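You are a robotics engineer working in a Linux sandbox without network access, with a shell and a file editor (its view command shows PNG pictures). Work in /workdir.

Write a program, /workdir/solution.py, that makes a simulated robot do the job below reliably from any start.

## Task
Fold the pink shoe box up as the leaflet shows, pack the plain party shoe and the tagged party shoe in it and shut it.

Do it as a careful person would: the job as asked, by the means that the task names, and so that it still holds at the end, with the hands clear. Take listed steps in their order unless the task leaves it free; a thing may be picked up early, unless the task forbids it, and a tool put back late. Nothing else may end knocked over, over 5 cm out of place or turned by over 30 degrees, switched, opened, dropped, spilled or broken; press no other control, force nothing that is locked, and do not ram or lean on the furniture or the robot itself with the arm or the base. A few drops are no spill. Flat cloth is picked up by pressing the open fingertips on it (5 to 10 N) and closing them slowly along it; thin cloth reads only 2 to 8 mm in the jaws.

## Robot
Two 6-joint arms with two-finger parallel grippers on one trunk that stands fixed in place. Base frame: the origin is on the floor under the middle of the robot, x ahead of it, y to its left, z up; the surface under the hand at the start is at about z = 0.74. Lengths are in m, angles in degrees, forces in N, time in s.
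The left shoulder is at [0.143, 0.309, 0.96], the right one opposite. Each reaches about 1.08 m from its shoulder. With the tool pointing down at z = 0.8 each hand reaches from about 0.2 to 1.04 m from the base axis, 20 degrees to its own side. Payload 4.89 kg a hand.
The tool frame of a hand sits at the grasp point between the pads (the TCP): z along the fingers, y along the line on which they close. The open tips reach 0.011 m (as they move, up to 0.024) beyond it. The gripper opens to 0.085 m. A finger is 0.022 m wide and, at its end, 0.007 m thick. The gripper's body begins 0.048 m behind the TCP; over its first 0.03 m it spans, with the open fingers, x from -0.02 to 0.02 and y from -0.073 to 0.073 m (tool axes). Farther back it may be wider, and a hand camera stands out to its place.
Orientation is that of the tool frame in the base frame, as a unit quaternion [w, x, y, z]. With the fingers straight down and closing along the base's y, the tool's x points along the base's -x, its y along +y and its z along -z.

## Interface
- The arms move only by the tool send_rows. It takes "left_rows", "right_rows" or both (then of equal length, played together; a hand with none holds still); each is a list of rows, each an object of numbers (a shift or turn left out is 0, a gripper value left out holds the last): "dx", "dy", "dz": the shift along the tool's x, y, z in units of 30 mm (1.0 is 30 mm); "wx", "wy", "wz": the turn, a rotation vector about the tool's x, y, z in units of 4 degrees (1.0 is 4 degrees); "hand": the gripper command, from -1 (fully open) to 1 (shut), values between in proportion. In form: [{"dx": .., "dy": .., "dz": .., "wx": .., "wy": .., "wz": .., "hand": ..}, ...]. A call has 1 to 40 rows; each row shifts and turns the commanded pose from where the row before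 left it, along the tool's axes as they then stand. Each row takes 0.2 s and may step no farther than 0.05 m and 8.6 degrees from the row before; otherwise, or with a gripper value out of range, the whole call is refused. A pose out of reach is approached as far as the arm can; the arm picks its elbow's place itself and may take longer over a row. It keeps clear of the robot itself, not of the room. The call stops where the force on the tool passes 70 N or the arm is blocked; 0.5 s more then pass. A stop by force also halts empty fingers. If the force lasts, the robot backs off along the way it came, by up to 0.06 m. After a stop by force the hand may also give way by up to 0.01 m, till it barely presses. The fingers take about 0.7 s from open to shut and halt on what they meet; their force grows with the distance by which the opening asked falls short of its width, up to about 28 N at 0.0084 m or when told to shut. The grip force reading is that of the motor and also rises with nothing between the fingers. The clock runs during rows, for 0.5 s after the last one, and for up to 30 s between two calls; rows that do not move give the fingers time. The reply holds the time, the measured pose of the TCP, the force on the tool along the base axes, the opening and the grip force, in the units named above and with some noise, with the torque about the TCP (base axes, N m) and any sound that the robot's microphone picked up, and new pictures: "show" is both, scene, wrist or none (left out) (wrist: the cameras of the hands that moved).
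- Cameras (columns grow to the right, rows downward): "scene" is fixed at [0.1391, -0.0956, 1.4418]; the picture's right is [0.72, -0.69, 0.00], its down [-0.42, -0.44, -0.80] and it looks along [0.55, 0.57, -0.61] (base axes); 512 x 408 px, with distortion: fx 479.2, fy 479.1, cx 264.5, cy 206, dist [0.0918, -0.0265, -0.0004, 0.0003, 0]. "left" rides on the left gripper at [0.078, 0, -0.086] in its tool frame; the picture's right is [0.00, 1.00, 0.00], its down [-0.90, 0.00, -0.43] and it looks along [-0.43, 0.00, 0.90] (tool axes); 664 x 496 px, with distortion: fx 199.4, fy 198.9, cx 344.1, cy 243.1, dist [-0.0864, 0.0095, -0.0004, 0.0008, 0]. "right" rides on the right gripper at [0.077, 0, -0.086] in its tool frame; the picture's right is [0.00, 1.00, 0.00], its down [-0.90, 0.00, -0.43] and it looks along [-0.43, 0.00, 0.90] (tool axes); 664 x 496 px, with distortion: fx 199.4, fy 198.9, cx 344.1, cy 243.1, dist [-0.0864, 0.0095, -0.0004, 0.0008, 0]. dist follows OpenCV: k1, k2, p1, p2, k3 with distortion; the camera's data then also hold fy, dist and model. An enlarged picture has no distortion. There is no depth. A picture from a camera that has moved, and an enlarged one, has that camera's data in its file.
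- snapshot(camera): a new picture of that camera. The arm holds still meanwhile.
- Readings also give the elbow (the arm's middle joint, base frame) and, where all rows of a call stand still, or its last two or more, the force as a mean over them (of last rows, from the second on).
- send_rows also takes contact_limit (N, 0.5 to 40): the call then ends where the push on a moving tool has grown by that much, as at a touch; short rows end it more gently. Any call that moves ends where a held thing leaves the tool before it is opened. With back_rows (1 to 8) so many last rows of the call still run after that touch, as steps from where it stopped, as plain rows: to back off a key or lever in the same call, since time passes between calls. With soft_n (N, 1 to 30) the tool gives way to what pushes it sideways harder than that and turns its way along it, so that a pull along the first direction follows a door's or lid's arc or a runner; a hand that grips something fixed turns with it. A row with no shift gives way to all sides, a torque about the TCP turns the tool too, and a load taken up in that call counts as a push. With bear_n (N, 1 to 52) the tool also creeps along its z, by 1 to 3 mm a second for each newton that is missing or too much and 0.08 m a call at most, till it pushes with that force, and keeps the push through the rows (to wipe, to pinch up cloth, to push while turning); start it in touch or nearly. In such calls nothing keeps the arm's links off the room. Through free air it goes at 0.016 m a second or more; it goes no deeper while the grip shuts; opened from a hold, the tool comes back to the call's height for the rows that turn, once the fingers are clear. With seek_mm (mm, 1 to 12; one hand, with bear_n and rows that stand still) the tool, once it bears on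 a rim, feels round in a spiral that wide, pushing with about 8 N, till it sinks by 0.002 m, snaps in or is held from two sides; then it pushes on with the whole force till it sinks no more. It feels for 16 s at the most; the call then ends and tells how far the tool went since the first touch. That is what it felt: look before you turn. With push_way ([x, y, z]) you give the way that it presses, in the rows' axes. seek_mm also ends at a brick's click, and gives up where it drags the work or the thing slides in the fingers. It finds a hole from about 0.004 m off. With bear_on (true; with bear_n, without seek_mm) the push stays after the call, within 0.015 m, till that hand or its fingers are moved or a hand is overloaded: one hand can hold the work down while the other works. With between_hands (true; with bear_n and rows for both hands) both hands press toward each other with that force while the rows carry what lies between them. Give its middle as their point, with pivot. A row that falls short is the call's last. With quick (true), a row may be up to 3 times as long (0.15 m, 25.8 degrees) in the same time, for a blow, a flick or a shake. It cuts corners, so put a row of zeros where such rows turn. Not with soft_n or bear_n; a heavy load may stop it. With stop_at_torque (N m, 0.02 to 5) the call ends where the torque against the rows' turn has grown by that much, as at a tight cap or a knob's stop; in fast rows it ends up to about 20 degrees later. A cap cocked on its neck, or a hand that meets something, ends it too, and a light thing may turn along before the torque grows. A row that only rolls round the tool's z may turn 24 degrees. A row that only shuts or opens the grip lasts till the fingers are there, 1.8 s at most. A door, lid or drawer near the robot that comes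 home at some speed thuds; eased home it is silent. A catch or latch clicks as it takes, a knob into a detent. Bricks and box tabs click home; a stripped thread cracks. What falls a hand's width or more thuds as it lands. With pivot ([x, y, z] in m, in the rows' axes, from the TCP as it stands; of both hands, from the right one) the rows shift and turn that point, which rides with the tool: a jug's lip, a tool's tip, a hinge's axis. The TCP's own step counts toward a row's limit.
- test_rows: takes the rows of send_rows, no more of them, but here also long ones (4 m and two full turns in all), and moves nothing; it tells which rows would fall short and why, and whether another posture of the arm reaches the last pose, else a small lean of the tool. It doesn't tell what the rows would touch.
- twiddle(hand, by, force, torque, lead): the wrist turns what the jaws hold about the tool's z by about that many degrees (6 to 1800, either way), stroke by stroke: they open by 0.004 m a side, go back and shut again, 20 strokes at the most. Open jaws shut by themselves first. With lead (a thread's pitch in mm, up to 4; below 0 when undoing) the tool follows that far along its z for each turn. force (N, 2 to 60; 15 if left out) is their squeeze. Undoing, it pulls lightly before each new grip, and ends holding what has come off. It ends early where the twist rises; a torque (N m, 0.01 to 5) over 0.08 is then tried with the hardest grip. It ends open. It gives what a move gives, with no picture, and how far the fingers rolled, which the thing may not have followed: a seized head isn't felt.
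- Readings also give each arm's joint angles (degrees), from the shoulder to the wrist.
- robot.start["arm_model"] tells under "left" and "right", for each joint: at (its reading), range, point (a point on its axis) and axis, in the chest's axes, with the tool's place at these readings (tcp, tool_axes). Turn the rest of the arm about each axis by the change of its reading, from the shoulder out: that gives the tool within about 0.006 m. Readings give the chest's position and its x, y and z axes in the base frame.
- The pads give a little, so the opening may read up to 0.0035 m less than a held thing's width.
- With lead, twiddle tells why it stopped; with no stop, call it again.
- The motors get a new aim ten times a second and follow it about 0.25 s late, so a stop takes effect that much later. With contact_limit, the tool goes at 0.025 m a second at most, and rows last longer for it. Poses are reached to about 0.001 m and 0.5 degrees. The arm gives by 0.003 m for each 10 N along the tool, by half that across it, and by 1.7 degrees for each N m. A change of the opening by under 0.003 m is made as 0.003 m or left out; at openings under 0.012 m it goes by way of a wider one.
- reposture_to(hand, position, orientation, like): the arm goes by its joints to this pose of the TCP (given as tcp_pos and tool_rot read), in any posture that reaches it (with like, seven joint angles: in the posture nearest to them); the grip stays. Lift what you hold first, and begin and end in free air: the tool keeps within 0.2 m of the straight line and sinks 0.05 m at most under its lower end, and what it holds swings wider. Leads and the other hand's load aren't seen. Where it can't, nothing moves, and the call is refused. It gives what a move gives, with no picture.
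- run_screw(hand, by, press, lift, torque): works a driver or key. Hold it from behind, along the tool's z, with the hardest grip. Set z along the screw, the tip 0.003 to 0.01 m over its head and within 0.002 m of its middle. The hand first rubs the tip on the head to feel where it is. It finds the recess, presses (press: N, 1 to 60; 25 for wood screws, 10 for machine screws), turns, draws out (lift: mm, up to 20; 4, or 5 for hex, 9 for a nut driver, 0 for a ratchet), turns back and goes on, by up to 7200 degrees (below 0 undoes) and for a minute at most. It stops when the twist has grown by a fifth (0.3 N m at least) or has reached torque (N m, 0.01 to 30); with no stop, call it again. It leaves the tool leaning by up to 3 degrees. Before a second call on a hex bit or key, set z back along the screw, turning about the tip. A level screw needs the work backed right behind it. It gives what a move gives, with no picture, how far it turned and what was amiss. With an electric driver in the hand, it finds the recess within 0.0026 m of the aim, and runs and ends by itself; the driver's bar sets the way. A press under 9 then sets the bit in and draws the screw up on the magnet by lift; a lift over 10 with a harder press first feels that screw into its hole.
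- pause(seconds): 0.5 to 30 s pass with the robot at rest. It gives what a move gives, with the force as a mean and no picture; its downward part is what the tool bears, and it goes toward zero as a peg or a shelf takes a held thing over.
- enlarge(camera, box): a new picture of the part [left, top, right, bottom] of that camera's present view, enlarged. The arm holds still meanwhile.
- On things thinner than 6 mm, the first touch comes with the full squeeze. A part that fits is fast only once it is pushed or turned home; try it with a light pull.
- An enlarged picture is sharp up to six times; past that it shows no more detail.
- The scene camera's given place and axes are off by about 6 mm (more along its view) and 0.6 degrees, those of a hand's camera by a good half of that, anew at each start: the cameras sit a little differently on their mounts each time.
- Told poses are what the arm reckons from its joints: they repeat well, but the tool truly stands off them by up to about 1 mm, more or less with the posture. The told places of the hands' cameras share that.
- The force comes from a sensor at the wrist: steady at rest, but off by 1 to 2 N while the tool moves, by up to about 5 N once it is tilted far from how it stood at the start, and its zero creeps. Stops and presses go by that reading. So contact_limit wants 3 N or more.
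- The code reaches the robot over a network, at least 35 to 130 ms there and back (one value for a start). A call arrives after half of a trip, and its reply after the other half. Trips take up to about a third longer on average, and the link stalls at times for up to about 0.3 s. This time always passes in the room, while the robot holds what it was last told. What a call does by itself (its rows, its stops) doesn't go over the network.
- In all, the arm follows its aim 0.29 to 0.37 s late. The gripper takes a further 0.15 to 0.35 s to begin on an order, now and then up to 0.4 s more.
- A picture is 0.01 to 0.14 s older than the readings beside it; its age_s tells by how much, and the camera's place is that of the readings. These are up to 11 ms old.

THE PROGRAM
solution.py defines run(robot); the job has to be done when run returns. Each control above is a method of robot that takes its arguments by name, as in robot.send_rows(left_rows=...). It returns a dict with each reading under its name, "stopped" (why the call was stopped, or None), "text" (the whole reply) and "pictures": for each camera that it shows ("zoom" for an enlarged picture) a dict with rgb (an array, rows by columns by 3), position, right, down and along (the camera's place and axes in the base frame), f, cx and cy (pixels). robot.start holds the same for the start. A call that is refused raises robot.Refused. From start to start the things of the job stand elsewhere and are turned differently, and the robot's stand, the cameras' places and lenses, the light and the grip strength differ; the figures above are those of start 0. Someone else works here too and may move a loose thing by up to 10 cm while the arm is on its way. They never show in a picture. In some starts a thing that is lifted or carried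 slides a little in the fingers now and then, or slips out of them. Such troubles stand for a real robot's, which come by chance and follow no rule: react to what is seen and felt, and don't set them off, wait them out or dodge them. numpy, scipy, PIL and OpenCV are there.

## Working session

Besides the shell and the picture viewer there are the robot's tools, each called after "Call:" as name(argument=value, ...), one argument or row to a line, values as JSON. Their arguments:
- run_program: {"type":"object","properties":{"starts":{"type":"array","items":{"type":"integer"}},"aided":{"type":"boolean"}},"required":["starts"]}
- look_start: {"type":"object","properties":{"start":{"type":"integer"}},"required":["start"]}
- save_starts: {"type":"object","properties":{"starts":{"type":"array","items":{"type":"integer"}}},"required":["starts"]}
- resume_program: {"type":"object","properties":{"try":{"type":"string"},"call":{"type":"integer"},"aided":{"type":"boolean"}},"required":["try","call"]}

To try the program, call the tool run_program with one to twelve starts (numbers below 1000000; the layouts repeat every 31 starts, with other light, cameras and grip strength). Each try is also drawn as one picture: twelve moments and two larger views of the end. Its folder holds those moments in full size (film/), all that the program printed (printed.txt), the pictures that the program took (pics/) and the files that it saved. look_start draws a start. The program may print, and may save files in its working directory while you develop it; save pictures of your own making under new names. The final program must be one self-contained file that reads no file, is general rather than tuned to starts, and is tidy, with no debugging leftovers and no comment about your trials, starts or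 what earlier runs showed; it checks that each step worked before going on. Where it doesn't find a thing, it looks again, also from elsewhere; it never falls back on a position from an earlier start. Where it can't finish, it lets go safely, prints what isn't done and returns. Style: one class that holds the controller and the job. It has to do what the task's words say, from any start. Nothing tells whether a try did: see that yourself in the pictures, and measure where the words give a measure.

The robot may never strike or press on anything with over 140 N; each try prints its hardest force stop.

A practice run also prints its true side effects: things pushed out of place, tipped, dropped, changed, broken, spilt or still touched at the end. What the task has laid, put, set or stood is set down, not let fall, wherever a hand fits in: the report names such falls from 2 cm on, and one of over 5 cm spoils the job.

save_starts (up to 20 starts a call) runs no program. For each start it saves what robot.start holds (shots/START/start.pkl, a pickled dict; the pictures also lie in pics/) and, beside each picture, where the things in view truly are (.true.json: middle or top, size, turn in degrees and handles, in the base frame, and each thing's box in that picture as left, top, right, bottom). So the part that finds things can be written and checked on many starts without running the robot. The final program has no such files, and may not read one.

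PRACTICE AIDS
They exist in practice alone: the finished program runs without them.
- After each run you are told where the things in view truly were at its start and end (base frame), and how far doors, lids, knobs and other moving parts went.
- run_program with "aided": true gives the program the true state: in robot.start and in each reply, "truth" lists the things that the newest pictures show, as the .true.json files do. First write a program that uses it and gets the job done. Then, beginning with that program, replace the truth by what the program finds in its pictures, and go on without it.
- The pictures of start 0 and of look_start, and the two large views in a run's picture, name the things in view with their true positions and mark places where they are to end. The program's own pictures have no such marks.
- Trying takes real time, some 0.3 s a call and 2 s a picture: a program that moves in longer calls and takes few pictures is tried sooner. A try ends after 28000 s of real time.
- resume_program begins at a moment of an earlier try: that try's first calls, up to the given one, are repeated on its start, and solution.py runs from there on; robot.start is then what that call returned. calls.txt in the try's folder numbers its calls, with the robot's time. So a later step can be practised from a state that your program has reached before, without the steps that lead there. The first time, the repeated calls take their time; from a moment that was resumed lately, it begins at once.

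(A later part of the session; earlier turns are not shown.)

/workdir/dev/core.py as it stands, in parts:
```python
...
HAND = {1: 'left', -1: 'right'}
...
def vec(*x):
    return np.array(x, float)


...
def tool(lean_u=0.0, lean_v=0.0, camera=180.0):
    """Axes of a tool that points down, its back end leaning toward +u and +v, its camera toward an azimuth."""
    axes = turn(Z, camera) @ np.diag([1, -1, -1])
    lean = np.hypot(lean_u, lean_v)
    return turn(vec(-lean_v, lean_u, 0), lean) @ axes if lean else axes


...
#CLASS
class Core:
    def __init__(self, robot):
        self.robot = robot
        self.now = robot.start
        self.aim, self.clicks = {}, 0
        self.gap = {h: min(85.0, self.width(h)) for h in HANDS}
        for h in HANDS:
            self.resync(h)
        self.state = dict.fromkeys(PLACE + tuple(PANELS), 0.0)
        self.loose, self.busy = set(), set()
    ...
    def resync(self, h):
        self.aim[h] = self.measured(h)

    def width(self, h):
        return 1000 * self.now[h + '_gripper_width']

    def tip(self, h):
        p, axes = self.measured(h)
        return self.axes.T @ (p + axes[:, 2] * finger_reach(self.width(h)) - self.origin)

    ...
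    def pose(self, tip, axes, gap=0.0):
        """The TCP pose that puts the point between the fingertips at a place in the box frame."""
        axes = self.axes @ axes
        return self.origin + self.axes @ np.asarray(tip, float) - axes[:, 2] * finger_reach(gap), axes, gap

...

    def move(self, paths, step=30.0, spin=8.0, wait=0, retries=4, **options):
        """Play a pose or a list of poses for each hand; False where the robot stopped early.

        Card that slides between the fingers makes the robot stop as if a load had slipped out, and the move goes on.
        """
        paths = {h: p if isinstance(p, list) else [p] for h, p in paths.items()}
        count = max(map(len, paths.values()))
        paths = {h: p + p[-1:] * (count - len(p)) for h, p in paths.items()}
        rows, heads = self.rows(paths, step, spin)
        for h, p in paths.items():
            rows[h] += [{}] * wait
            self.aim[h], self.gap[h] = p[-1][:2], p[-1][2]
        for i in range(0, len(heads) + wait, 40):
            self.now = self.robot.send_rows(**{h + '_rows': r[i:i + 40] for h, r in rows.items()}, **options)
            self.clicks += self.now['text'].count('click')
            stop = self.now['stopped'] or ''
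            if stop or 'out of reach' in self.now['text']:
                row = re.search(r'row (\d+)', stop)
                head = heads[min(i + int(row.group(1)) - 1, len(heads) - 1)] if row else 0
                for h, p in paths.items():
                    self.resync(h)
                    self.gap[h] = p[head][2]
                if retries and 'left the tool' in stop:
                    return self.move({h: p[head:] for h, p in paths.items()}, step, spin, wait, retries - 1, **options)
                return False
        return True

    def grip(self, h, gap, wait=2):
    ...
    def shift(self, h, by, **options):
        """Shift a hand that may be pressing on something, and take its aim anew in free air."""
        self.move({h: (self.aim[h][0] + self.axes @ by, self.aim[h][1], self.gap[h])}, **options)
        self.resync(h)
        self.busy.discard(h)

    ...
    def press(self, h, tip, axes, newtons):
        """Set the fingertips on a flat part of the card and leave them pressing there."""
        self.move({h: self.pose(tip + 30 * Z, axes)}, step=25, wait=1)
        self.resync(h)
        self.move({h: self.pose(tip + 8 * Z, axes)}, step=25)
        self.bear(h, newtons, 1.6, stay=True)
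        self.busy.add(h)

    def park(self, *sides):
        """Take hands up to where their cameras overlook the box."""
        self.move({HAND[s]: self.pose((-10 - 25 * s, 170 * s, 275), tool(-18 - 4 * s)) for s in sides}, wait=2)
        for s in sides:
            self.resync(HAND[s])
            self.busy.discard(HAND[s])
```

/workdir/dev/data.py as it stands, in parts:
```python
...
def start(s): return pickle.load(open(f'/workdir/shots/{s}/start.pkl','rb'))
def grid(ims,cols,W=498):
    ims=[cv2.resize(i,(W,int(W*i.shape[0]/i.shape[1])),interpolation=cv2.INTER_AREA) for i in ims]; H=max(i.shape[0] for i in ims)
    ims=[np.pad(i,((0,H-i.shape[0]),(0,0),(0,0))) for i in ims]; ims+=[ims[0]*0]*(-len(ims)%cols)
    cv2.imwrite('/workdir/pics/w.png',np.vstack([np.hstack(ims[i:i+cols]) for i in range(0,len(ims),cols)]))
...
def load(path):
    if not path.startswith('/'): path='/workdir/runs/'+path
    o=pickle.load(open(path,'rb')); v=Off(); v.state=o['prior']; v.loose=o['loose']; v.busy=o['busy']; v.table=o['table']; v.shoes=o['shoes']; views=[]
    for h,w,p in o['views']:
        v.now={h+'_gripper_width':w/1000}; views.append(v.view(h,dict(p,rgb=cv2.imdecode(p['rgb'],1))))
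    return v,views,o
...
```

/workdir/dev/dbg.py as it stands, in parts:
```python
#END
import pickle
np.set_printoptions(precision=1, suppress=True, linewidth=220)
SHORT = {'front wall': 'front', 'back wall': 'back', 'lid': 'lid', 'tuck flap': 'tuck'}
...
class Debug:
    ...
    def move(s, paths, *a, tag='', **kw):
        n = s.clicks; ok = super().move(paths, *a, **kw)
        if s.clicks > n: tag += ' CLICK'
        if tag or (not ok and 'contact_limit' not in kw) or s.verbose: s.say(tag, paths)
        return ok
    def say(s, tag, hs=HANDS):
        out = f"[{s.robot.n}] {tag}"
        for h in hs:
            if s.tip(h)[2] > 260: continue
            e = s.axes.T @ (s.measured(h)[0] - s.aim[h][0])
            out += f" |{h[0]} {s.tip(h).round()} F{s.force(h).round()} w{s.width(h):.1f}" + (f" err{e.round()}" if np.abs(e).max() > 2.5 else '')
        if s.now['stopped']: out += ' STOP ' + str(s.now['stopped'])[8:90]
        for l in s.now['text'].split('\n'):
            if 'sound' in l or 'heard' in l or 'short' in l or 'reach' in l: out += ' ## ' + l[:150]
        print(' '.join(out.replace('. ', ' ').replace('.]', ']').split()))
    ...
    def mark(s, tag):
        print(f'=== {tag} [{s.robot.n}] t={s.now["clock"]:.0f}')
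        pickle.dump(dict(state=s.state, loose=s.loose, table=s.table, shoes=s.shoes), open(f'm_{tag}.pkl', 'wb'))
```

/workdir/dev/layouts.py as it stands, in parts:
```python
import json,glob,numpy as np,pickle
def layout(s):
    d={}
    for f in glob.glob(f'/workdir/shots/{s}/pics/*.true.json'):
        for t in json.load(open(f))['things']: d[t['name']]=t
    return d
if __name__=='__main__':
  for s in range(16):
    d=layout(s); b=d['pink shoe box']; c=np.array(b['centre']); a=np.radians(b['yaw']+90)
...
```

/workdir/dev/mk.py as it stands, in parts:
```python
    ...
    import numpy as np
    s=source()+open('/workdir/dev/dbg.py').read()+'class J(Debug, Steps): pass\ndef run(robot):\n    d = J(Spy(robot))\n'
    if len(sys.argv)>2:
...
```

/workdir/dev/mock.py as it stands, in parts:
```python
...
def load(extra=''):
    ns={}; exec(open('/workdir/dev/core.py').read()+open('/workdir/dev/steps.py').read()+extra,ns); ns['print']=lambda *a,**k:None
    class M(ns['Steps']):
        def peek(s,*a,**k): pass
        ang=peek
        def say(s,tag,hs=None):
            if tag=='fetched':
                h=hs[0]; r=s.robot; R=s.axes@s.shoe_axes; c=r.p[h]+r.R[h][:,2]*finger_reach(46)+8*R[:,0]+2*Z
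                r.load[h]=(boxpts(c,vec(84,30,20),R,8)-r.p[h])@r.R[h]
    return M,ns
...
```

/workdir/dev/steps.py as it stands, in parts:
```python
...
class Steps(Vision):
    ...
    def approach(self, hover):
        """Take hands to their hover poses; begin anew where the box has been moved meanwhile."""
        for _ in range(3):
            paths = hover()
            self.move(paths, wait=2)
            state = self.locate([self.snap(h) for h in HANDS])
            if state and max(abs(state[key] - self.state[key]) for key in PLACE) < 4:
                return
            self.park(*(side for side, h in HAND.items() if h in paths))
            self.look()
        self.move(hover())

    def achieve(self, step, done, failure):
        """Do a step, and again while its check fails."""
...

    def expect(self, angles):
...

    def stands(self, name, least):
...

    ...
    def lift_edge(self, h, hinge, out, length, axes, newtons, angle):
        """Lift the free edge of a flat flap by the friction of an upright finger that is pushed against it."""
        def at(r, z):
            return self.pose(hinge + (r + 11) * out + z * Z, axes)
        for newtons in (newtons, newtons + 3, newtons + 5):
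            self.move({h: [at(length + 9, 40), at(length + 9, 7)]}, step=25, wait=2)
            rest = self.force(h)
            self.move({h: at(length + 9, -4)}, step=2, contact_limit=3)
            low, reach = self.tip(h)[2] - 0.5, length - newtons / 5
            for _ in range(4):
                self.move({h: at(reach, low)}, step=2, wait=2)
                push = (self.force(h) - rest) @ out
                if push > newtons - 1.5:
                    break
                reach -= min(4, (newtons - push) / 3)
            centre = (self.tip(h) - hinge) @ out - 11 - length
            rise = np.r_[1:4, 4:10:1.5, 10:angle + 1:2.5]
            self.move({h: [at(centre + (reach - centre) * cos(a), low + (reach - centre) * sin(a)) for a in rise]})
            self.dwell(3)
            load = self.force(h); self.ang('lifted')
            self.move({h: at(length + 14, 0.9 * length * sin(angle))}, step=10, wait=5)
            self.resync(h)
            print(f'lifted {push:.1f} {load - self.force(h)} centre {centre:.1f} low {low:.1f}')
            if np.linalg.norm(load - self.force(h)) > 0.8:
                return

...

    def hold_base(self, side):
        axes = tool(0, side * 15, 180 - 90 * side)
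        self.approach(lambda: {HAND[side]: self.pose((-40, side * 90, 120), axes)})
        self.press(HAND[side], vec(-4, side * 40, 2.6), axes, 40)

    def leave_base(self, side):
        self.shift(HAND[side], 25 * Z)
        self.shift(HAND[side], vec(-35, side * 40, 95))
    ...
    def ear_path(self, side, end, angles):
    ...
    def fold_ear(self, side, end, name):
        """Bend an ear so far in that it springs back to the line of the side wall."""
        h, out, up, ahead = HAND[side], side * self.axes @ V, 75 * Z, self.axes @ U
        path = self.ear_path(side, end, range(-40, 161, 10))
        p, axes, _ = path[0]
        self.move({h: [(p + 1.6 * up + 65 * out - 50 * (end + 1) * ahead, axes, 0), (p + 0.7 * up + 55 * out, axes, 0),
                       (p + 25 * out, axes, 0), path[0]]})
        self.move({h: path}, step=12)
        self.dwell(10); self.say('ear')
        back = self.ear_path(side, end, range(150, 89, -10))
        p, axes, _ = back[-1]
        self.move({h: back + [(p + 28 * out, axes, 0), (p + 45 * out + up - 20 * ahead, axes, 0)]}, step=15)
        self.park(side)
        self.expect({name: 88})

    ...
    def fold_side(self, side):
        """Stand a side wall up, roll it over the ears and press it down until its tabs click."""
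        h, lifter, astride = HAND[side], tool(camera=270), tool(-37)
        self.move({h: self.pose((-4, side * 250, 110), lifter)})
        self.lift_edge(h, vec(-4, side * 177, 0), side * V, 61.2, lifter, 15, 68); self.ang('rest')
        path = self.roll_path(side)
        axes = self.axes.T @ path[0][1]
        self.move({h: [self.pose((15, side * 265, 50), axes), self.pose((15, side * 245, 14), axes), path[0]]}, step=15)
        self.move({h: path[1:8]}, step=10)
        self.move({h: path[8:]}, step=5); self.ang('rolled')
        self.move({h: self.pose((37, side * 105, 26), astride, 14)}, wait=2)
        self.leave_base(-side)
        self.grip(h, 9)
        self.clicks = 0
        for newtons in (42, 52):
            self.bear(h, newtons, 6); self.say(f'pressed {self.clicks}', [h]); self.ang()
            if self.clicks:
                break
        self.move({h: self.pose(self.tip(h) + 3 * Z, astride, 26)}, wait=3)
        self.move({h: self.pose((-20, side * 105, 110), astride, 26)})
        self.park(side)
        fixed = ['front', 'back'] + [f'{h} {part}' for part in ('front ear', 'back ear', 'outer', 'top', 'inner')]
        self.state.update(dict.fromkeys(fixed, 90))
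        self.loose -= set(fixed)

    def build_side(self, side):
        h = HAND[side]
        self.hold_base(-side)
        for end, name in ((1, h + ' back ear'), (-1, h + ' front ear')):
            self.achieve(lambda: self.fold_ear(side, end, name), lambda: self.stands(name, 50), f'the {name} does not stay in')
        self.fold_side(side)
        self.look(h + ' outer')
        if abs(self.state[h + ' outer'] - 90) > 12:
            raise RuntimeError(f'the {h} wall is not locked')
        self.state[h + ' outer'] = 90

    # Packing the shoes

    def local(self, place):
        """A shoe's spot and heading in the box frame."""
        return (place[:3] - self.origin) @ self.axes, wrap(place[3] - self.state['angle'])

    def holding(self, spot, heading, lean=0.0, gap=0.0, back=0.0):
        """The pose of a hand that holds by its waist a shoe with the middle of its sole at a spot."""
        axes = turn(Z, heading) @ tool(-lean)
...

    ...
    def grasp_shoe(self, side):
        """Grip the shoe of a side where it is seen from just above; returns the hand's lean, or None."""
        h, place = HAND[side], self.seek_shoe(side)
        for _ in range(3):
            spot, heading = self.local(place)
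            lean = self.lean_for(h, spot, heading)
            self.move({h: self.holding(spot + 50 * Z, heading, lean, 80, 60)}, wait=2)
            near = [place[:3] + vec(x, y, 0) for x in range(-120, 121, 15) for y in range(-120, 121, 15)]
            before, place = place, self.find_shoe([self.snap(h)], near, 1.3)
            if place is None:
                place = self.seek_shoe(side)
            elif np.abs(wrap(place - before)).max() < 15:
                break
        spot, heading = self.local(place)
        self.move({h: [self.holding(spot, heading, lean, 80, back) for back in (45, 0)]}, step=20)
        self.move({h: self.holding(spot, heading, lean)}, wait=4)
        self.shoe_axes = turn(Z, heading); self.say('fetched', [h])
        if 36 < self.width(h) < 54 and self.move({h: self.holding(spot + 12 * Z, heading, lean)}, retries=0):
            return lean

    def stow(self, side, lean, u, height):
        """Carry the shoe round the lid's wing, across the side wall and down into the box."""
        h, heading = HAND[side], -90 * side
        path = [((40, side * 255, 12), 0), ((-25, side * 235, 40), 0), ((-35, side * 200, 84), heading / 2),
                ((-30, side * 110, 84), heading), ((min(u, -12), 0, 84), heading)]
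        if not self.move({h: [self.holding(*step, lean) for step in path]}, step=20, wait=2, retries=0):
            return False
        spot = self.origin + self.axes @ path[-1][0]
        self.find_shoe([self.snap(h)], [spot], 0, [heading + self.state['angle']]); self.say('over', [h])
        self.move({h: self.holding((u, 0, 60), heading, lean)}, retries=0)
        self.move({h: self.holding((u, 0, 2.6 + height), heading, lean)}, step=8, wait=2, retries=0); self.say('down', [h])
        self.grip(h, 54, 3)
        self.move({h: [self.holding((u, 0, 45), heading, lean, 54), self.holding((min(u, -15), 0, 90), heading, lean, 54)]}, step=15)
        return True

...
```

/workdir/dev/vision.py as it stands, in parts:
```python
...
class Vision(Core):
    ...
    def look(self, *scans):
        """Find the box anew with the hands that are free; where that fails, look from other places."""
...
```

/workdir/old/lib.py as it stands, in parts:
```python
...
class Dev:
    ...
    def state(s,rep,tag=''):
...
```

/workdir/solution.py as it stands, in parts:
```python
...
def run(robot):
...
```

Call:
resume_program(
  try="051_start10",
  call=147,
  aided=true,
)

```text
start 10: the program ran to its end; ended at 571 s after 81 calls; force stops 1, the hardest at 70 N; side effects: none; picture: runs/052_start10/film.png
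truly, at the start (base frame, m): pink shoe box middle [0.659, -0.012, 0.741], turned -126.0 degrees; plain party shoe middle [0.974, 0.12, 0.76], turned -64.0 degrees; pink shoe box inside top [0.663, -0.014, 0.743], turned -126.0 degrees; tagged party shoe middle [0.6, -0.288, 0.76], turned -12.0 degrees; pink shoe box left front ear middle [0.657, 0.157, 0.741], turned to -0.0 degrees (shut 90.0, open 0.0); pink shoe box right back ear middle [0.661, -0.18, 0.741], turned to 0.0 degrees (shut 90.0, open 0.0); pink shoe box right lid wing middle [0.753, -0.227, 0.741], turned to 0.0 degrees (shut 90.0, open 0.0); pink shoe box left inner wall middle [0.781, 0.159, 0.741], turned to 0.0 degrees (shut 90.0, open 0.0); pink shoe box left wall top middle [0.761, 0.131, 0.741], turned to 0.0 degrees (shut 90.0, open 0.0); pink shoe box right inner wall middle [0.538, -0.182, 0.741], turned to 0.0 degrees (shut 90.0, open 0.0); pink shoe box right wall top middle [0.558, -0.154, 0.741], turned to 0.0 degrees (shut 90.0, open 0.0); pink shoe box left outer wall middle [0.741, 0.102, 0.741], turned to 0.0 degrees (shut 90.0, open 0.0); pink shoe box right outer wall middle [0.578, -0.126, 0.741], turned to 0.0 degrees (shut 90.0, open 0.0); pink shoe box front wall middle [0.578, 0.047, 0.741], turned to 0.0 degrees (shut 90.0, open 0.0); pink shoe box back wall middle [0.741, -0.07, 0.741], turned to -0.0 degrees (shut 90.0, open 0.0); pink shoe box lid middle [0.822, -0.128, 0.741], turned to -0.0 degrees (shut 90.0, open 0.0)
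truly, at the end (base frame, m): pink shoe box middle [0.555, 0.025, 0.741], turned -114.0 degrees; plain party shoe middle [0.974, 0.12, 0.76], turned -64.0 degrees; pink shoe box inside top [0.559, 0.023, 0.743], turned -114.0 degrees; tagged party shoe middle [0.6, -0.288, 0.76], turned -12.0 degrees; pink shoe box tuck flap middle [0.613, -0.001, 0.967], turned to 0.8 degrees (shut 90.0, open 0.0); pink shoe box left lid wing middle [0.665, 0.107, 0.874], turned to 0.1 degrees (shut 90.0, open 0.0); pink shoe box right lid wing middle [0.566, -0.112, 0.874], turned to -0.1 degrees (shut 90.0, open 0.0); pink shoe box lid middle [0.616, -0.003, 0.872], turned to 0.6 degrees (shut 90.0, open 0.0); pink shoe box right wall top middle [0.512, -0.071, 0.804], turned to 90.6 degrees (shut 90.0, open 0.0); pink shoe box left back ear middle [0.635, 0.11, 0.771], turned to 80.3 degrees (shut 90.0, open 0.0); pink shoe box left front ear middle [0.563, 0.132, 0.771], turned to 97.0 degrees (shut 90.0, open 0.0); pink shoe box right outer wall middle [0.51, -0.074, 0.773], turned to 89.6 degrees (shut 90.0, open 0.0); pink shoe box left outer wall middle [0.613, 0.152, 0.742], turned to 0.3 degrees (shut 90.0, open 0.0); pink shoe box right inner wall middle [0.513, -0.068, 0.773], turned to 88.8 degrees (shut 90.0, open 0.0); pink shoe box left wall top middle [0.627, 0.184, 0.742], turned to -0.0 degrees (shut 90.0, open 0.0); pink shoe box back wall middle [0.617, -0.003, 0.773], turned to 90.8 degrees (shut 90.0, open 0.0)
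truly, parts that move: pink shoe box left front ear turns from 90 (shut) to 0 (open) degrees: -0 at the start, -50.3 to 163.1 on the way, 97 at the end; pink shoe box right back ear turns from 90 (shut) to 0 (open) degrees: 0 at the start, -69.7 to 150.4 on the way, 89.6 at the end; pink shoe box right lid wing turns from 90 (shut) to 0 (open) degrees: 0 at the start, -1.3 to 6.5 on the way, -0.1 at the end; pink shoe box left inner wall turns from 90 (shut) to 0 (open) degrees: 0 at the start, 0 to 1.5 on the way, 0.2 at the end; pink shoe box left wall top turns from 90 (shut) to 0 (open) degrees: 0 at the start, -0.7 to 1.8 on the way, -0 at the end; pink shoe box right inner wall turns from 90 (shut) to 0 (open) degrees: 0 at the start, 0 to 127.2 on the way, 88.8 at the end; pink shoe box right wall top turns from 90 (shut) to 0 (open) degrees: 0 at the start, 0 to 92.9 on the way, 90.6 at the end; pink shoe box left outer wall turns from 90 (shut) to 0 (open) degrees: 0 at the start, -4.9 to 4.1 on the way, 0.3 at the end
arrange (590, -20, -22) [635.6   4.  -44.8] -16.7 -> [611.6 -20.  -22.3] -0.4
[3] look 226/297 min0.73 d[ 0.6 -0.4] ERR[ 1.7 -0.7] 0.3
[6] |l [-42 83 34] F[0 0 0] w2.8 ## left hand out of reach, approached as far as the arm can: row 3 (row 3: the arm would meet the other arm; short by 0.008 m and 3.0 degrees)
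[7] |l [-42 83 34] F[0 0 0] w8.0 ## left hand out of reach, approached as far as the arm can: row 1 (row 1: the arm would meet the other arm; short by 0.018 m and 7.0 degrees)
[8] |l [-42 83 35] F[0 1 0] w26.0 ## left hand out of reach, approached as far as the arm can: row 1 (row 1: the arm would meet the other arm; short by 0.029 m and 7.0 degrees)
[11] look 638/715 min0.87 d[12.7 27. ] ERR[ 0.9 -0.6] 0.0
arrange (590, -20, -22) [633.6   0.1 -42. ] -13.0 -> [600.6 -32.9 -21.7] -0.2
[14] look 457/523 min0.84 d[0.5 0. ] ERR[ 1.5 -0.2] 0.1
[22] look 751/823 min0.88 d[ 1.6 -0.6] ERR[ 0.3 -1. ] -0.1
[25] look 461/530 min0.74 d[0. 0.3] ERR[ 0.3 -0.6] -0.0
[29] |l [120 154 27] F[0 1 0] w0.0 STOP in row 21 (right hand): the force on the tool passed its limit at 70 N (the readin
[31] ear |l [41 67 24] F[-1 2 0] w0.0 |r [ -4 -40 5] F[ 0 -1 4] w0.0
[34] look 334/355 min0.94 d[-3.1 -0.4] ERR[-0. -0.2] -0.6 LBE=104(99)
[37] ear |l [-41 66 24] F[1 1 1] w0.0 |r [ -2 -40 5] F[ 0 -1 4] w0.0
[40] look 311/333 min0.93 d[ 1.9 -0.9] ERR[0.2 0.4] -0.7 LFE=104(97)
   T lifted box[  1.3 -20.3] 1 LBE=99 LFE=97
lifted 2.3 [-0.3  0.4  0.2] centre -14.6 low -0.5
   T lifted box[  1.3 -20.3] 1 LBE=99 LFE=97
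lifted 2.3 [0.1 1.  0.3] centre -15.3 low -0.8
   T rest box[  1.3 -20.3] 1 LBE=99 LFE=97
   T rolled box[  1.3 -20.3] 1 LBE=74 LFE=97
[72] pressed 0 |l [ 38 105 9] F[-5 2 42] w8.4
   T  box[ 4.4 -9.3] 4 LBE=79 LFE=99
[74] pressed 0 |l [ 38 105 9] F[-4 -0 53] w8.4
   T  box[ 4.4 -9.3] 4 LBE=79 LFE=99
[81] look 470/706 min0.58 d[-63.6 37.9] ERR[ 0.6 -0.7] -0.4 LO=20(0)
FAILED the left wall is not locked
=== failed [81] t=570
```

```bash
cd /workdir; sed -n 140,153p runs/051_start10/calls.txt | cut -c1-200; echo; sed -n 147,182p runs/052_start10/calls.txt | cut -c1-260
```

```text
140 358.4 s send_rows
141 361.6 s send_rows
142 368.3 s send_rows
143 368.4 s snapshot
144 375.1 s send_rows
145 375.2 s snapshot
146 376.8 s send_rows
147 378.3 s send_rows
148 380.8 s send_rows
149 380.9 s snapshot
150 381.0 s snapshot
151 384.9 s send_rows
152 385.0 s snapshot
153 385.1 s snapshot

147 378.3 s send_rows
148 381.8 s send_rows
149 381.9 s snapshot
150 382.1 s snapshot
151 384.1 s send_rows
152 386.4 s send_rows
153 387.7 s send_rows
154 389.2 s send_rows
155 390.7 s send_rows
156 394.6 s send_rows
157 394.8 s snapshot
158 394.9 s snapshot
159 399.1 s send_rows
160 399.2 s snapshot
161 399.4 s snapshot
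162 401.4 s send_rows
163 403.5 s send_rows
164 406.4 s send_rows
165 407.9 s send_rows
166 409.2 s send_rows
167 412.8 s send_rows
168 412.9 s snapshot
169 413.0 s snapshot
170 416.8 s send_rows
171 416.9 s snapshot
172 417.1 s snapshot
173 419.2 s send_rows
174 420.1 s send_rows
175 422.4 s send_rows
176 427.6 s send_rows
177 434.3 s send_rows
178 444.9 s pause
179 448.8 s send_rows
180 451.3 s send_rows
181 451.4 s snapshot
182 455.1 s send_rows
```

```bash
cd /workdir; python3 - <<'EOF'
p='dev/dbg.py'; s=open(p).read()
s=s.replace("str(s.now['stopped'])[8:90]","str(s.now['stopped'])[8:230]")
open(p,'w').write(s)
EOF
cat > /tmp/body.txt <<'EOF'
import pickle
o = pickle.loads(BLOB)
d.__dict__.update(o); d.busy = {'right'}
print(robot.start['text'])
side = 1; end = 1
h, out, up, ahead = HAND[side], side * d.axes @ V, 75 * Z, d.axes @ U
path = d.ear_path(side, end, range(-40, 161, 10))
p, axes, _ = path[0]
d.move({h: [(p + 1.6 * up + 65 * out - 50 * (end + 1) * ahead, axes, 0), (p + 0.7 * up + 55 * out, axes, 0), (p + 25 * out, axes, 0), path[0]]}, show='scene')
print(d.now['text'])
EOF
python3 - <<'EOF'
import pickle,subprocess
o=pickle.load(open('/workdir/runs/052_start10/b_025.pkl','rb'))
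blob=pickle.dumps(dict(state=o['prior'],loose=o['loose'],table=o['table'],shoes=o['shoes']))
subprocess.run(['python3','dev/mk.py'],input=open('/tmp/body.txt').read().replace('import pickle\n','').replace('BLOB',repr(blob)),text=True,cwd='/workdir')
EOF
```

```text
(no output)
```

Call:
resume_program(
  try="052_start10",
  call=175,
  aided=false,
)

```text
start 10: the program ran to its end; ended at 427 s after 1 calls; force stops 0; side effects: shoebox is still touched; shoebox left back ear is still touched; picture: runs/053_start10/film.png
truly, at the start (base frame, m): pink shoe box middle [0.659, -0.012, 0.741], turned -126.0 degrees; plain party shoe middle [0.974, 0.12, 0.76], turned -64.0 degrees; pink shoe box inside top [0.663, -0.014, 0.743], turned -126.0 degrees; tagged party shoe middle [0.6, -0.288, 0.76], turned -12.0 degrees; pink shoe box left front ear middle [0.657, 0.157, 0.741], turned to -0.0 degrees (shut 90.0, open 0.0); pink shoe box right back ear middle [0.661, -0.18, 0.741], turned to 0.0 degrees (shut 90.0, open 0.0); pink shoe box right lid wing middle [0.753, -0.227, 0.741], turned to 0.0 degrees (shut 90.0, open 0.0); pink shoe box left inner wall middle [0.781, 0.159, 0.741], turned to 0.0 degrees (shut 90.0, open 0.0); pink shoe box left wall top middle [0.761, 0.131, 0.741], turned to 0.0 degrees (shut 90.0, open 0.0); pink shoe box right inner wall middle [0.538, -0.182, 0.741], turned to 0.0 degrees (shut 90.0, open 0.0); pink shoe box right wall top middle [0.558, -0.154, 0.741], turned to 0.0 degrees (shut 90.0, open 0.0); pink shoe box left outer wall middle [0.741, 0.102, 0.741], turned to 0.0 degrees (shut 90.0, open 0.0); pink shoe box right outer wall middle [0.578, -0.126, 0.741], turned to 0.0 degrees (shut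 90.0, open 0.0); pink shoe box front wall middle [0.578, 0.047, 0.741], turned to 0.0 degrees (shut 90.0, open 0.0); pink shoe box back wall middle [0.741, -0.07, 0.741], turned to -0.0 degrees (shut 90.0, open 0.0); pink shoe box lid middle [0.822, -0.128, 0.741], turned to -0.0 degrees (shut 90.0, open 0.0)
truly, at the end (base frame, m): pink shoe box middle [0.599, -0.032, 0.741], turned -110.0 degrees; plain party shoe middle [0.974, 0.12, 0.76], turned -64.0 degrees; pink shoe box inside top [0.603, -0.034, 0.743], turned -110.0 degrees; tagged party shoe middle [0.6, -0.288, 0.76], turned -12.0 degrees; pink shoe box left back ear middle [0.729, 0.049, 0.772], turned to -59.4 degrees (shut 90.0, open 0.0); pink shoe box right inner wall middle [0.564, -0.128, 0.773], turned to 87.8 degrees (shut 90.0, open 0.0); pink shoe box right outer wall middle [0.562, -0.134, 0.773], turned to 89.6 degrees (shut 90.0, open 0.0); pink shoe box right wall top middle [0.563, -0.131, 0.804], turned to 91.5 degrees (shut 90.0, open 0.0); pink shoe box front wall middle [0.534, -0.009, 0.773], turned to 89.8 degrees (shut 90.0, open 0.0); pink shoe box back wall middle [0.663, -0.055, 0.773], turned to 91.2 degrees (shut 90.0, open 0.0); pink shoe box left lid wing middle [0.702, 0.059, 0.874], turned to 0.1 degrees (shut 90.0, open 0.0); pink shoe box lid middle [0.661, -0.055, 0.872], turned to -0.2 degrees (shut 90.0, open 0.0); pink shoe box left outer wall middle [0.646, 0.1, 0.742], turned to 0.1 degrees (shut 90.0, open 0.0); pink shoe box left wall top middle [0.658, 0.132, 0.742], turned to -0.5 degrees (shut 90.0, open 0.0); pink shoe box right lid wing middle [0.621, -0.168, 0.874], turned to -1.0 degrees (shut 90.0, open 0.0); pink shoe box left inner wall middle [0.67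, 0.165, 0.742], turned to 0.4 degrees (shut 90.0, open 0.0)
truly, parts that move: pink shoe box left front ear turns from 90 (shut) to 0 (open) degrees: -0 at the start, -26.3 to -0 on the way, -26.3 at the end; pink shoe box right back ear turns from 90 (shut) to 0 (open) degrees: 0 at the start, 0 to 0 on the way, 0 at the end; pink shoe box right lid wing turns from 90 (shut) to 0 (open) degrees: 0 at the start, -1 to 0 on the way, -1 at the end; pink shoe box left inner wall turns from 90 (shut) to 0 (open) degrees: 0 at the start, 0 to 0.4 on the way, 0.4 at the end; pink shoe box left wall top turns from 90 (shut) to 0 (open) degrees: 0 at the start, -0.5 to 0 on the way, -0.5 at the end; pink shoe box right inner wall turns from 90 (shut) to 0 (open) degrees: 0 at the start, 0 to 87.8 on the way, 87.8 at the end; pink shoe box right wall top turns from 90 (shut) to 0 (open) degrees: 0 at the start, 0 to 91.8 on the way, 91.5 at the end; pink shoe box left outer wall turns from 90 (shut) to 0 (open) degrees: 0 at the start, 0 to 0.1 on the way, 0.1 at the end
clock: 422.4
left_tcp_pos: [0.6221, 0.1412, 1.0375]
left_tool_rot: [0.19, 0.184, 0.963, -0.038]
left_force: [0.1, 0.8, 0.6]
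left_mean force: [0.19, 0.96, 0.54]
left_ft_torque: [-0.11, 0.05, -0.04]
left_gripper_width: 0.0
left_gripper_force: 35.3
left_joint angles: [12.6, 9.1, 0.0, 104.4, 135.6, 86.4, -8.3]
left_elbow: [0.124, 0.398, 1.3799]
right_tcp_pos: [0.5808, -0.075, 0.768]
right_tool_rot: [0.111, -0.554, 0.822, 0.072]
right_force: [-10.0, -3.3, 40.0]
right_mean force: [-7.49, -2.76, 28.92]
right_still pressing with: 40
right_ft_torque: [-0.21, 0.19, 0.01]
right_gripper_width: 0.0
right_gripper_force: 34.0
right_joint angles: [16.4, 34.6, 0.0, 111.7, 156.0, 78.3, -50.5]
right_elbow: [0.289, -0.3451, 1.31]
right joints allow a turn about the tool's z of: [220.0, -120.0]
chest position: [-0.0007, 0.0001, 0.9601]
chest axes: [[1.0, 0.0, 0.001], [0.0, 1.0, 0.0], [-0.001, 0.0, 1.0]]
clock: 427.4
left_tcp_pos: [0.7751, 0.0674, 0.787]
left_tool_rot: [0.105, 0.806, 0.544, -0.209]
left_force: [17.4, 4.9, 1.7]
left_ft_torque: [-0.1, -0.12, 0.13]
left_gripper_width: 0.0
left_gripper_force: 34.9
left_joint angles: [9.0, 56.0, 0.0, 61.0, 107.0, 64.8, -105.2]
left_elbow: [0.4071, 0.3578, 1.198]
right_tcp_pos: [0.5799, -0.0745, 0.768]
right_tool_rot: [0.109, -0.554, 0.822, 0.074]
right_force: [-13.3, -1.4, 40.1]
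right_still pressing with: 40
right_ft_torque: [-0.29, 0.36, 0.01]
right_gripper_width: 0.0
right_gripper_force: 33.6
right_joint angles: [16.5, 34.5, 0.0, 111.7, 155.8, 78.2, -50.5]
right_elbow: [0.289, -0.3451, 1.31]
left joints allow a turn about the tool's z of: [70.0, -280.0]
chest position: [-0.0006, 0.0002, 0.9601]
chest axes: [[1.0, -0.0001, 0.0008], [0.0001, 1.0, -0.0001], [-0.0008, 0.0001, 1.0]]
```

```bash
cd /workdir; python3 - <<'EOF'
p='dev/core.py'; s=open(p).read()
s=s.replace('''#CLASS
class Core:''','''class Halted(RuntimeError):
    """A move ended before its goal."""


#CLASS
class Core:''')
s=s.replace('''retries=4, **options):
        """Play a pose or a list of poses for each hand; False where the robot stopped early.
''','''retries=4, strict=True, **options):
        """Play a pose or a list of poses for each hand; a strict move that ends early raises Halted.
''')
s=s.replace('''            if stop or 'out of reach' in self.now['text']:
''','''            if stop or any(float(short) > 0.003 for short in re.findall(r'short by ([\\d.]+) m', self.now['text'])):
''')
s=s.replace('''wait, retries - 1, **options)
                return False
        return True
''','''wait, retries - 1, strict, **options)
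                if strict:
                    raise Halted(stop or 'a pose is out of reach')
                return
''')
s=s.replace('''        self.move({h: (self.aim[h][0] + self.axes @ by, self.aim[h][1], self.gap[h])}, **options)''','''        self.move({h: (self.aim[h][0] + self.axes @ by, self.aim[h][1], self.gap[h])}, strict=False, **options)''')
s=s.replace('''tool(-18 - 4 * s)) for s in sides}, wait=2)''','''tool(-18 - 4 * s)) for s in sides}, wait=2, strict=False)''')
s+='''
    def retreat(self):
        """Let go of the card and draw both hands back along their fingers."""
        for side, h in HAND.items():
            self.resync(h)
            if self.tip(h)[2] < 240:
                p, axes = self.aim[h]
                gap = self.width(h) + 14 * (self.width(h) > 1)
                self.move({h: (p - 3 * axes[:, 2], axes, min(gap, 85))}, wait=3, strict=False)
                self.shift(h, -110 * axes[:, 2] @ self.axes)
                self.shift(h, max(0, 275 - self.tip(h)[2]) * Z)
        self.park(1, -1)
'''
open(p,'w').write(s)

p='dev/dbg.py'; s=open(p).read()
s=s.replace('''        n = s.clicks; ok = super().move(paths, *a, **kw)
        if s.clicks > n: tag += ' CLICK'
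        if tag or (not ok and 'contact_limit' not in kw) or s.verbose: s.say(tag, paths)
        return ok
''','''        n = s.clicks
        try: super().move(paths, *a, **kw)
        except Halted:
            s.say('HALTED'); raise
        if s.clicks > n: tag += ' CLICK'
        if tag or ((s.now['stopped'] or 'short by' in s.now['text']) and 'contact_limit' not in kw) or s.verbose: s.say(tag, paths)
''')
s=s.replace("pickle.dump(dict(state=s.state, loose=s.loose,","pickle.dump(dict(state=s.state, loose=s.loose, busy=s.busy,")
open(p,'w').write(s)

p='dev/steps.py'; s=open(p).read()
s=s.replace('''        for _ in range(3):
            step()
            if done():
                return
''','''        for _ in range(3):
            try:
                step()
            except Halted:
                self.retreat()
            if done():
                return
''')
s=s.replace("step=2, contact_limit=3)","step=2, strict=False, contact_limit=3)")
s=s.replace('''    def hold_base(self, side):
        axes = tool(0, side * 15, 180 - 90 * side)
        self.approach(lambda: {HAND[side]: self.pose((-40, side * 90, 120), axes)})
        self.press(HAND[side], vec(-4, side * 40, 2.6), axes, 40)
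''','''    def hold_base(self, side):
        axes = tool(0, side * 15, 180 - 90 * side)
        if HAND[side] not in self.busy:
            self.approach(lambda: {HAND[side]: self.pose((-40, side * 90, 120), axes)})
            self.press(HAND[side], vec(-4, side * 40, 2.6), axes, 40)
            self.look()
''')
s=s.replace('''        h, out, up, ahead = HAND[side], side * self.axes @ V, 75 * Z, self.axes @ U
        path = self.ear_path(side, end, range(-40, 161, 10))
''','''        self.hold_base(-side)
        h, out, up, ahead = HAND[side], side * self.axes @ V, 75 * Z, self.axes @ U
        path = self.ear_path(side, end, range(-50 - 10 * (end > 0), 161, 10))
''')
s=s.replace('''        h, lifter, astride = HAND[side], tool(camera=270), tool(-37)
''','''        h, lifter, astride = HAND[side], tool(camera=270), tool(-37)
        self.hold_base(-side)
''')
a=s.index("        fixed = ['front', 'back']"); b=s.index("    # Packing the shoes")
s=s[:a]+'''
    def locked(self, h):
        """Whether a side wall stands rolled over; from then on it holds the ears and the other walls square."""
        parts = [f'{h} {part}' for part in ('outer', 'top', 'inner')]
        self.state.update(dict.fromkeys(parts, 90))
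        if self.stands(parts[0], 80):
            fixed = ['front', 'back', f'{h} front ear', f'{h} back ear', *parts]
            self.state.update(dict.fromkeys(fixed, 90))
            self.loose -= set(fixed)
            return True
        self.expect(dict.fromkeys(parts, self.state[parts[0]]))
        self.look(*parts)
        return False

    def build_side(self, side):
        h = HAND[side]
        for end, name in ((1, h + ' back ear'), (-1, h + ' front ear')):
            self.achieve(lambda: self.fold_ear(side, end, name), lambda: self.stands(name, 50), f'the {name} does not stay in')
        self.achieve(lambda: self.fold_side(side), lambda: self.locked(h), f'the {h} wall is not locked')

'''+s[b:]
s=s.replace('''        if 36 < self.width(h) < 54 and self.move({h: self.holding(spot + 12 * Z, heading, lean)}, retries=0):
            return lean
''','''        if 36 < self.width(h) < 54:
            self.move({h: self.holding(spot + 12 * Z, heading, lean)}, retries=0)
            return lean
''')
s=s.replace('''        if not self.move({h: [self.holding(*step, lean) for step in path]}, step=20, wait=2, retries=0):
            return False
''','''        self.move({h: [self.holding(*step, lean) for step in path]}, step=20, wait=2, retries=0)
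''')
open(p,'w').write(s)
EOF
python3 dev/mk.py 051_start10 right_side <<'EOF'
d.angs = True
for step in 'left_side shoes_in shut'.split():
    getattr(d, step)(); d.mark(step)
EOF
```

```text
(no output)
```

Call:
resume_program(
  try="051_start10",
  call=150,
  aided=true,
)

```text
start 10: the program ran to its end; ended at 609 s after 104 calls; force stops 0; side effects: none; picture: runs/054_start10/film.png
truly, at the start (base frame, m): pink shoe box middle [0.659, -0.012, 0.741], turned -126.0 degrees; plain party shoe middle [0.974, 0.12, 0.76], turned -64.0 degrees; pink shoe box inside top [0.663, -0.014, 0.743], turned -126.0 degrees; tagged party shoe middle [0.6, -0.288, 0.76], turned -12.0 degrees; pink shoe box left front ear middle [0.657, 0.157, 0.741], turned to -0.0 degrees (shut 90.0, open 0.0); pink shoe box right back ear middle [0.661, -0.18, 0.741], turned to 0.0 degrees (shut 90.0, open 0.0); pink shoe box right lid wing middle [0.753, -0.227, 0.741], turned to 0.0 degrees (shut 90.0, open 0.0); pink shoe box left inner wall middle [0.781, 0.159, 0.741], turned to 0.0 degrees (shut 90.0, open 0.0); pink shoe box left wall top middle [0.761, 0.131, 0.741], turned to 0.0 degrees (shut 90.0, open 0.0); pink shoe box right inner wall middle [0.538, -0.182, 0.741], turned to 0.0 degrees (shut 90.0, open 0.0); pink shoe box right wall top middle [0.558, -0.154, 0.741], turned to 0.0 degrees (shut 90.0, open 0.0); pink shoe box left outer wall middle [0.741, 0.102, 0.741], turned to 0.0 degrees (shut 90.0, open 0.0); pink shoe box right outer wall middle [0.578, -0.126, 0.741], turned to 0.0 degrees (shut 90.0, open 0.0); pink shoe box front wall middle [0.578, 0.047, 0.741], turned to 0.0 degrees (shut 90.0, open 0.0); pink shoe box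 back wall middle [0.741, -0.07, 0.741], turned to -0.0 degrees (shut 90.0, open 0.0); pink shoe box lid middle [0.822, -0.128, 0.741], turned to -0.0 degrees (shut 90.0, open 0.0)
truly, at the end (base frame, m): pink shoe box middle [0.705, -0.058, 0.741], turned -125.0 degrees; plain party shoe middle [0.718, -0.065, 0.763], turned -114.0 degrees; pink shoe box inside top [0.708, -0.061, 0.743], turned -125.0 degrees; tagged party shoe middle [0.6, -0.288, 0.76], turned -12.0 degrees; pink shoe box left lid wing middle [0.831, 0.001, 0.874], turned to 0.1 degrees (shut 90.0, open 0.0); pink shoe box tuck flap middle [0.763, -0.099, 0.967], turned to 0.9 degrees (shut 90.0, open 0.0); pink shoe box right lid wing middle [0.694, -0.198, 0.874], turned to -0.8 degrees (shut 90.0, open 0.0); pink shoe box left wall top middle [0.765, 0.028, 0.804], turned to 93.3 degrees (shut 90.0, open 0.0); pink shoe box right wall top middle [0.645, -0.145, 0.804], turned to 91.3 degrees (shut 90.0, open 0.0); pink shoe box lid middle [0.763, -0.098, 0.872], turned to -0.0 degrees (shut 90.0, open 0.0); pink shoe box left outer wall middle [0.767, 0.031, 0.773], turned to 89.6 degrees (shut 90.0, open 0.0); pink shoe box left inner wall middle [0.763, 0.025, 0.773], turned to 86.1 degrees (shut 90.0, open 0.0); pink shoe box right outer wall middle [0.643, -0.148, 0.773], turned to 89.6 degrees (shut 90.0, open 0.0); pink shoe box right inner wall middle [0.647, -0.142, 0.773], turned to 88.1 degrees (shut 90.0, open 0.0); pink shoe box front wall middle [0.648, -0.019, 0.773], turned to 90.0 degrees (shut 90.0, open 0.0); pink shoe box back wall middle [0.762, -0.098, 0.773], turned to 89.5 degrees (shut 90.0, open 0.0)
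truly, parts that move: pink shoe box left front ear turns from 90 (shut) to 0 (open) degrees: -0 at the start, -26.3 to 159.2 on the way, 89.6 at the end; pink shoe box right back ear turns from 90 (shut) to 0 (open) degrees: 0 at the start, 0 to 89.6 on the way, 89.6 at the end; pink shoe box right lid wing turns from 90 (shut) to 0 (open) degrees: 0 at the start, -1 to 0 on the way, -0.8 at the end; pink shoe box left inner wall turns from 90 (shut) to 0 (open) degrees: 0 at the start, 0 to 132.3 on the way, 86.1 at the end; pink shoe box left wall top turns from 90 (shut) to 0 (open) degrees: 0 at the start, -0.5 to 94.4 on the way, 93.3 at the end; pink shoe box right inner wall turns from 90 (shut) to 0 (open) degrees: 0 at the start, 0 to 88.1 on the way, 88.1 at the end; pink shoe box right wall top turns from 90 (shut) to 0 (open) degrees: 0 at the start, 0 to 91.8 on the way, 91.3 at the end; pink shoe box left outer wall turns from 90 (shut) to 0 (open) degrees: 0 at the start, -0.1 to 90.5 on the way, 89.6 at the end
arrange (590, -20, -22) [635.6   4.  -44.8] -16.7 -> [611.6 -20.  -22.3] -0.4
[3] look 387/510 min0.75 d[0.2 0.1] ERR[ 1.3 -0.2] 0.1
[11] look 724/822 min0.85 d[ 0.7 -0.1] ERR[ 0.3 -0.2] -0.7
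arrange (590, -20, -22) [612.2 -20.3 -22.7] -0.4 -> [612.2 -20.3 -21.9] -0.4
[14] look 474/534 min0.73 d[0. 0.3] ERR[0.3 0.1] -0.5
[18] look 310/335 min0.92 d[-0.1 0.8] ERR[0.2 0.6] -0.7
[21] ear |l [41 67 23] F[-1 2 1] w0.0 |r [ -3 -40 5] F[-5 -5 39] w0.0
[24] look 323/348 min0.93 d[0.6 0.3] ERR[-0.1 0.5] -0.6 LBE=98(94)
[27] ear |l [-40 67 23] F[1 1 0] w0.0 |r [ -3 -40 5] F[-4 -4 39] w0.0
[30] look 308/333 min0.92 d[0.4 0.2] ERR[ 0.7 -0.2] -0.4 LFE=100(95)
   T lifted box[ 0.6 -0.3] 0 LBE=94 LFE=95 LI=58 LO=4 LT=9
lifted 14.4 [-0.3  2.3  0.9] centre 0.6 low -0.6
   T rest box[ 0.6 -0.3] 0 LBE=94 LFE=95 LI=30
   T rolled box[ 0.6 -0.3] 0 LBE=90 LFE=90 LI=132 LO=90 LT=31
[53] pressed 2 |l [ 37 107 12] F[-2 1 42] w9.9
   T  box[-0.5  2.4] -1 LBE=90 LFE=90 LI=87 LO=90 LT=94
[59] look 569/649 min0.83 d[-10.7 3.5] ERR[ 0.1 -0.2] -0.6 LFE=128(90) LO=88(90)
=== left_side [59] t=529
arrange (620, 0, -42) [605.  -12.2 -23.6] -20.3 -> [632.   -0.2 -41.6] -0.2
[62] look 359/467 min0.70 d[1.4 0.8] ERR[1.5 0.7] -0.7
[70] look 666/756 min0.85 d[1.5 1.4] ERR[ 0.2 -0. ] -0.4
arrange (620, 0, -42) [634.1  -0.1 -41.4] -0.2 -> [634.1  -0.1 -41.4] -0.2
[72] shoe 1.89 [178.3 314.1 0. ] -27 ERRplain[2.9 0.3 0. ] -4 t0
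[74] shoe 1.67 [178.4 315.5 0. ] -26 ERRplain[2.4 1.7 0. ] -3 t0
[76] fetched |l [171 320 18] F[-1 2 1] w41.2
[79] shoe 0.07 [-10.5 12. 84. ] -76 ERRplain[-9.3 5.4 1. ] 11 t0
[79] over |l [-13 9 101] F[ 0 1 -1] w41.2
[81] down |l [-6 9 21] F[-1 1 5] w41.2
[86] look 686/756 min0.90 d[-0.2 0.3] ERR[-0. 0.2] -0.5
[86] shoe 1.61 [-5.4 1.8 2.6] -89 ERRplain[-0. 3. -0.4] -2 t0
[92] look 660/736 min0.89 d[38.7 -0.4] ERR[ 1.1 -0. ] -0.3
[92] shoe 1.79 [-0. 2.1 2.6] -87 ERRplain[ 0.8 0.6 -0.4] -4 t0
[98] look 647/720 min0.89 d[30.1 -0.8] ERR[ 0.6 -0.3] -0.1
[98] shoe 1.75 [6.5 1.8 2.6] -85 ERRplain[ 1.1 0.1 -0.4] -4 t0
[104] look 631/716 min0.88 d[24.3 -0.5] ERR[ 1.4 -0.7] 0.1
[104] shoe 1.72 [12.4 2.4 2.6] -84 ERRplain[-0.1 -1. -0.4] -5 t0
FAILED the first shoe is not at the back
=== failed [104] t=609
```

```bash
cd /workdir; grep -n -A22 "def push_back\|def pack\|def shoes" dev/old_steps.py | head -90; cd dev; python3 - <<'EOF'
from data import *
ims=[]
for f in ('s_074','s_079'):
    v,views,o=load(f'054_start10/{f}.pkl'); ims+=[w['rgb'][:,:,::-1] for w in views]
v,views,o=load(f'054_start10/s_086.pkl'); ims+=[w['rgb'][:,:,::-1] for w in views]
grid(ims,2,664)
EOF
```

```text
250:    def push_back(self, side):
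251-        h = HAND[side]
252-        self.move({h: [self.pose((-42, 0, 90), tool(-3, 0, 180)), self.pose((-44, 0, 22), tool(0, 0, 180))]})
253-        self.move({h: self.pose((7, 0, 20), tool(-10, 0, 180))}, step=5, wait=1); self.say('pushed')
254-        self.move({h: [self.pose((-5, 0, 22), tool(-10, 0, 180)), self.pose((-30, 0, 110), tool(-10, 0, 180))]})
255-
256-    def wing_grip(self, side, wing, lid=0.0, gap=0.0, back=0.0):
257-        """The pose of a hand that pinches a wing of the lid."""
258-        twist, shut = turn(Z, side * wing), turn(V, -lid)
259-        axes = twist @ tool(0, side * self.PHI, 180 - 90 * side)
260-        tip = vec(0, side * 97, 72) + twist @ (side * 38 * V) - back * axes[:, 2]
261-        return self.pose(vec(70.5, 0, 64.3) + shut @ tip - np.interp(lid, (0, 15), (0.5, 2)) * Z, shut @ axes, gap)
262-    PHI, SHUT = 25, 45
263-
264-    def fold_wings(self):
265-        def both(*poses):
266-            return {h: [self.wing_grip(s, *p) for p in poses] for s, h in HAND.items()}
267-        self.move({h: self.pose((0, s * 190, 200), tool(0, s * 15, 180 - 60 * s), 50) for s, h in HAND.items()})
268-        self.move(both((0, 0, 50, 70)))
269-        self.move(both((0, 0, 50)), step=15)
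270-        self.move(both((0,)), wait=3)
271-        self.move(both(*((a,) for a in range(0, 96, 19))), spin=5); self.say('wings'); self.ang()
272-        self.move(both(*((np.interp(a, (30, 45), (95, 90)), a) for a in range(0, self.SHUT + 1, 5))), spin=3); self.say('lid'); self.ang()
```

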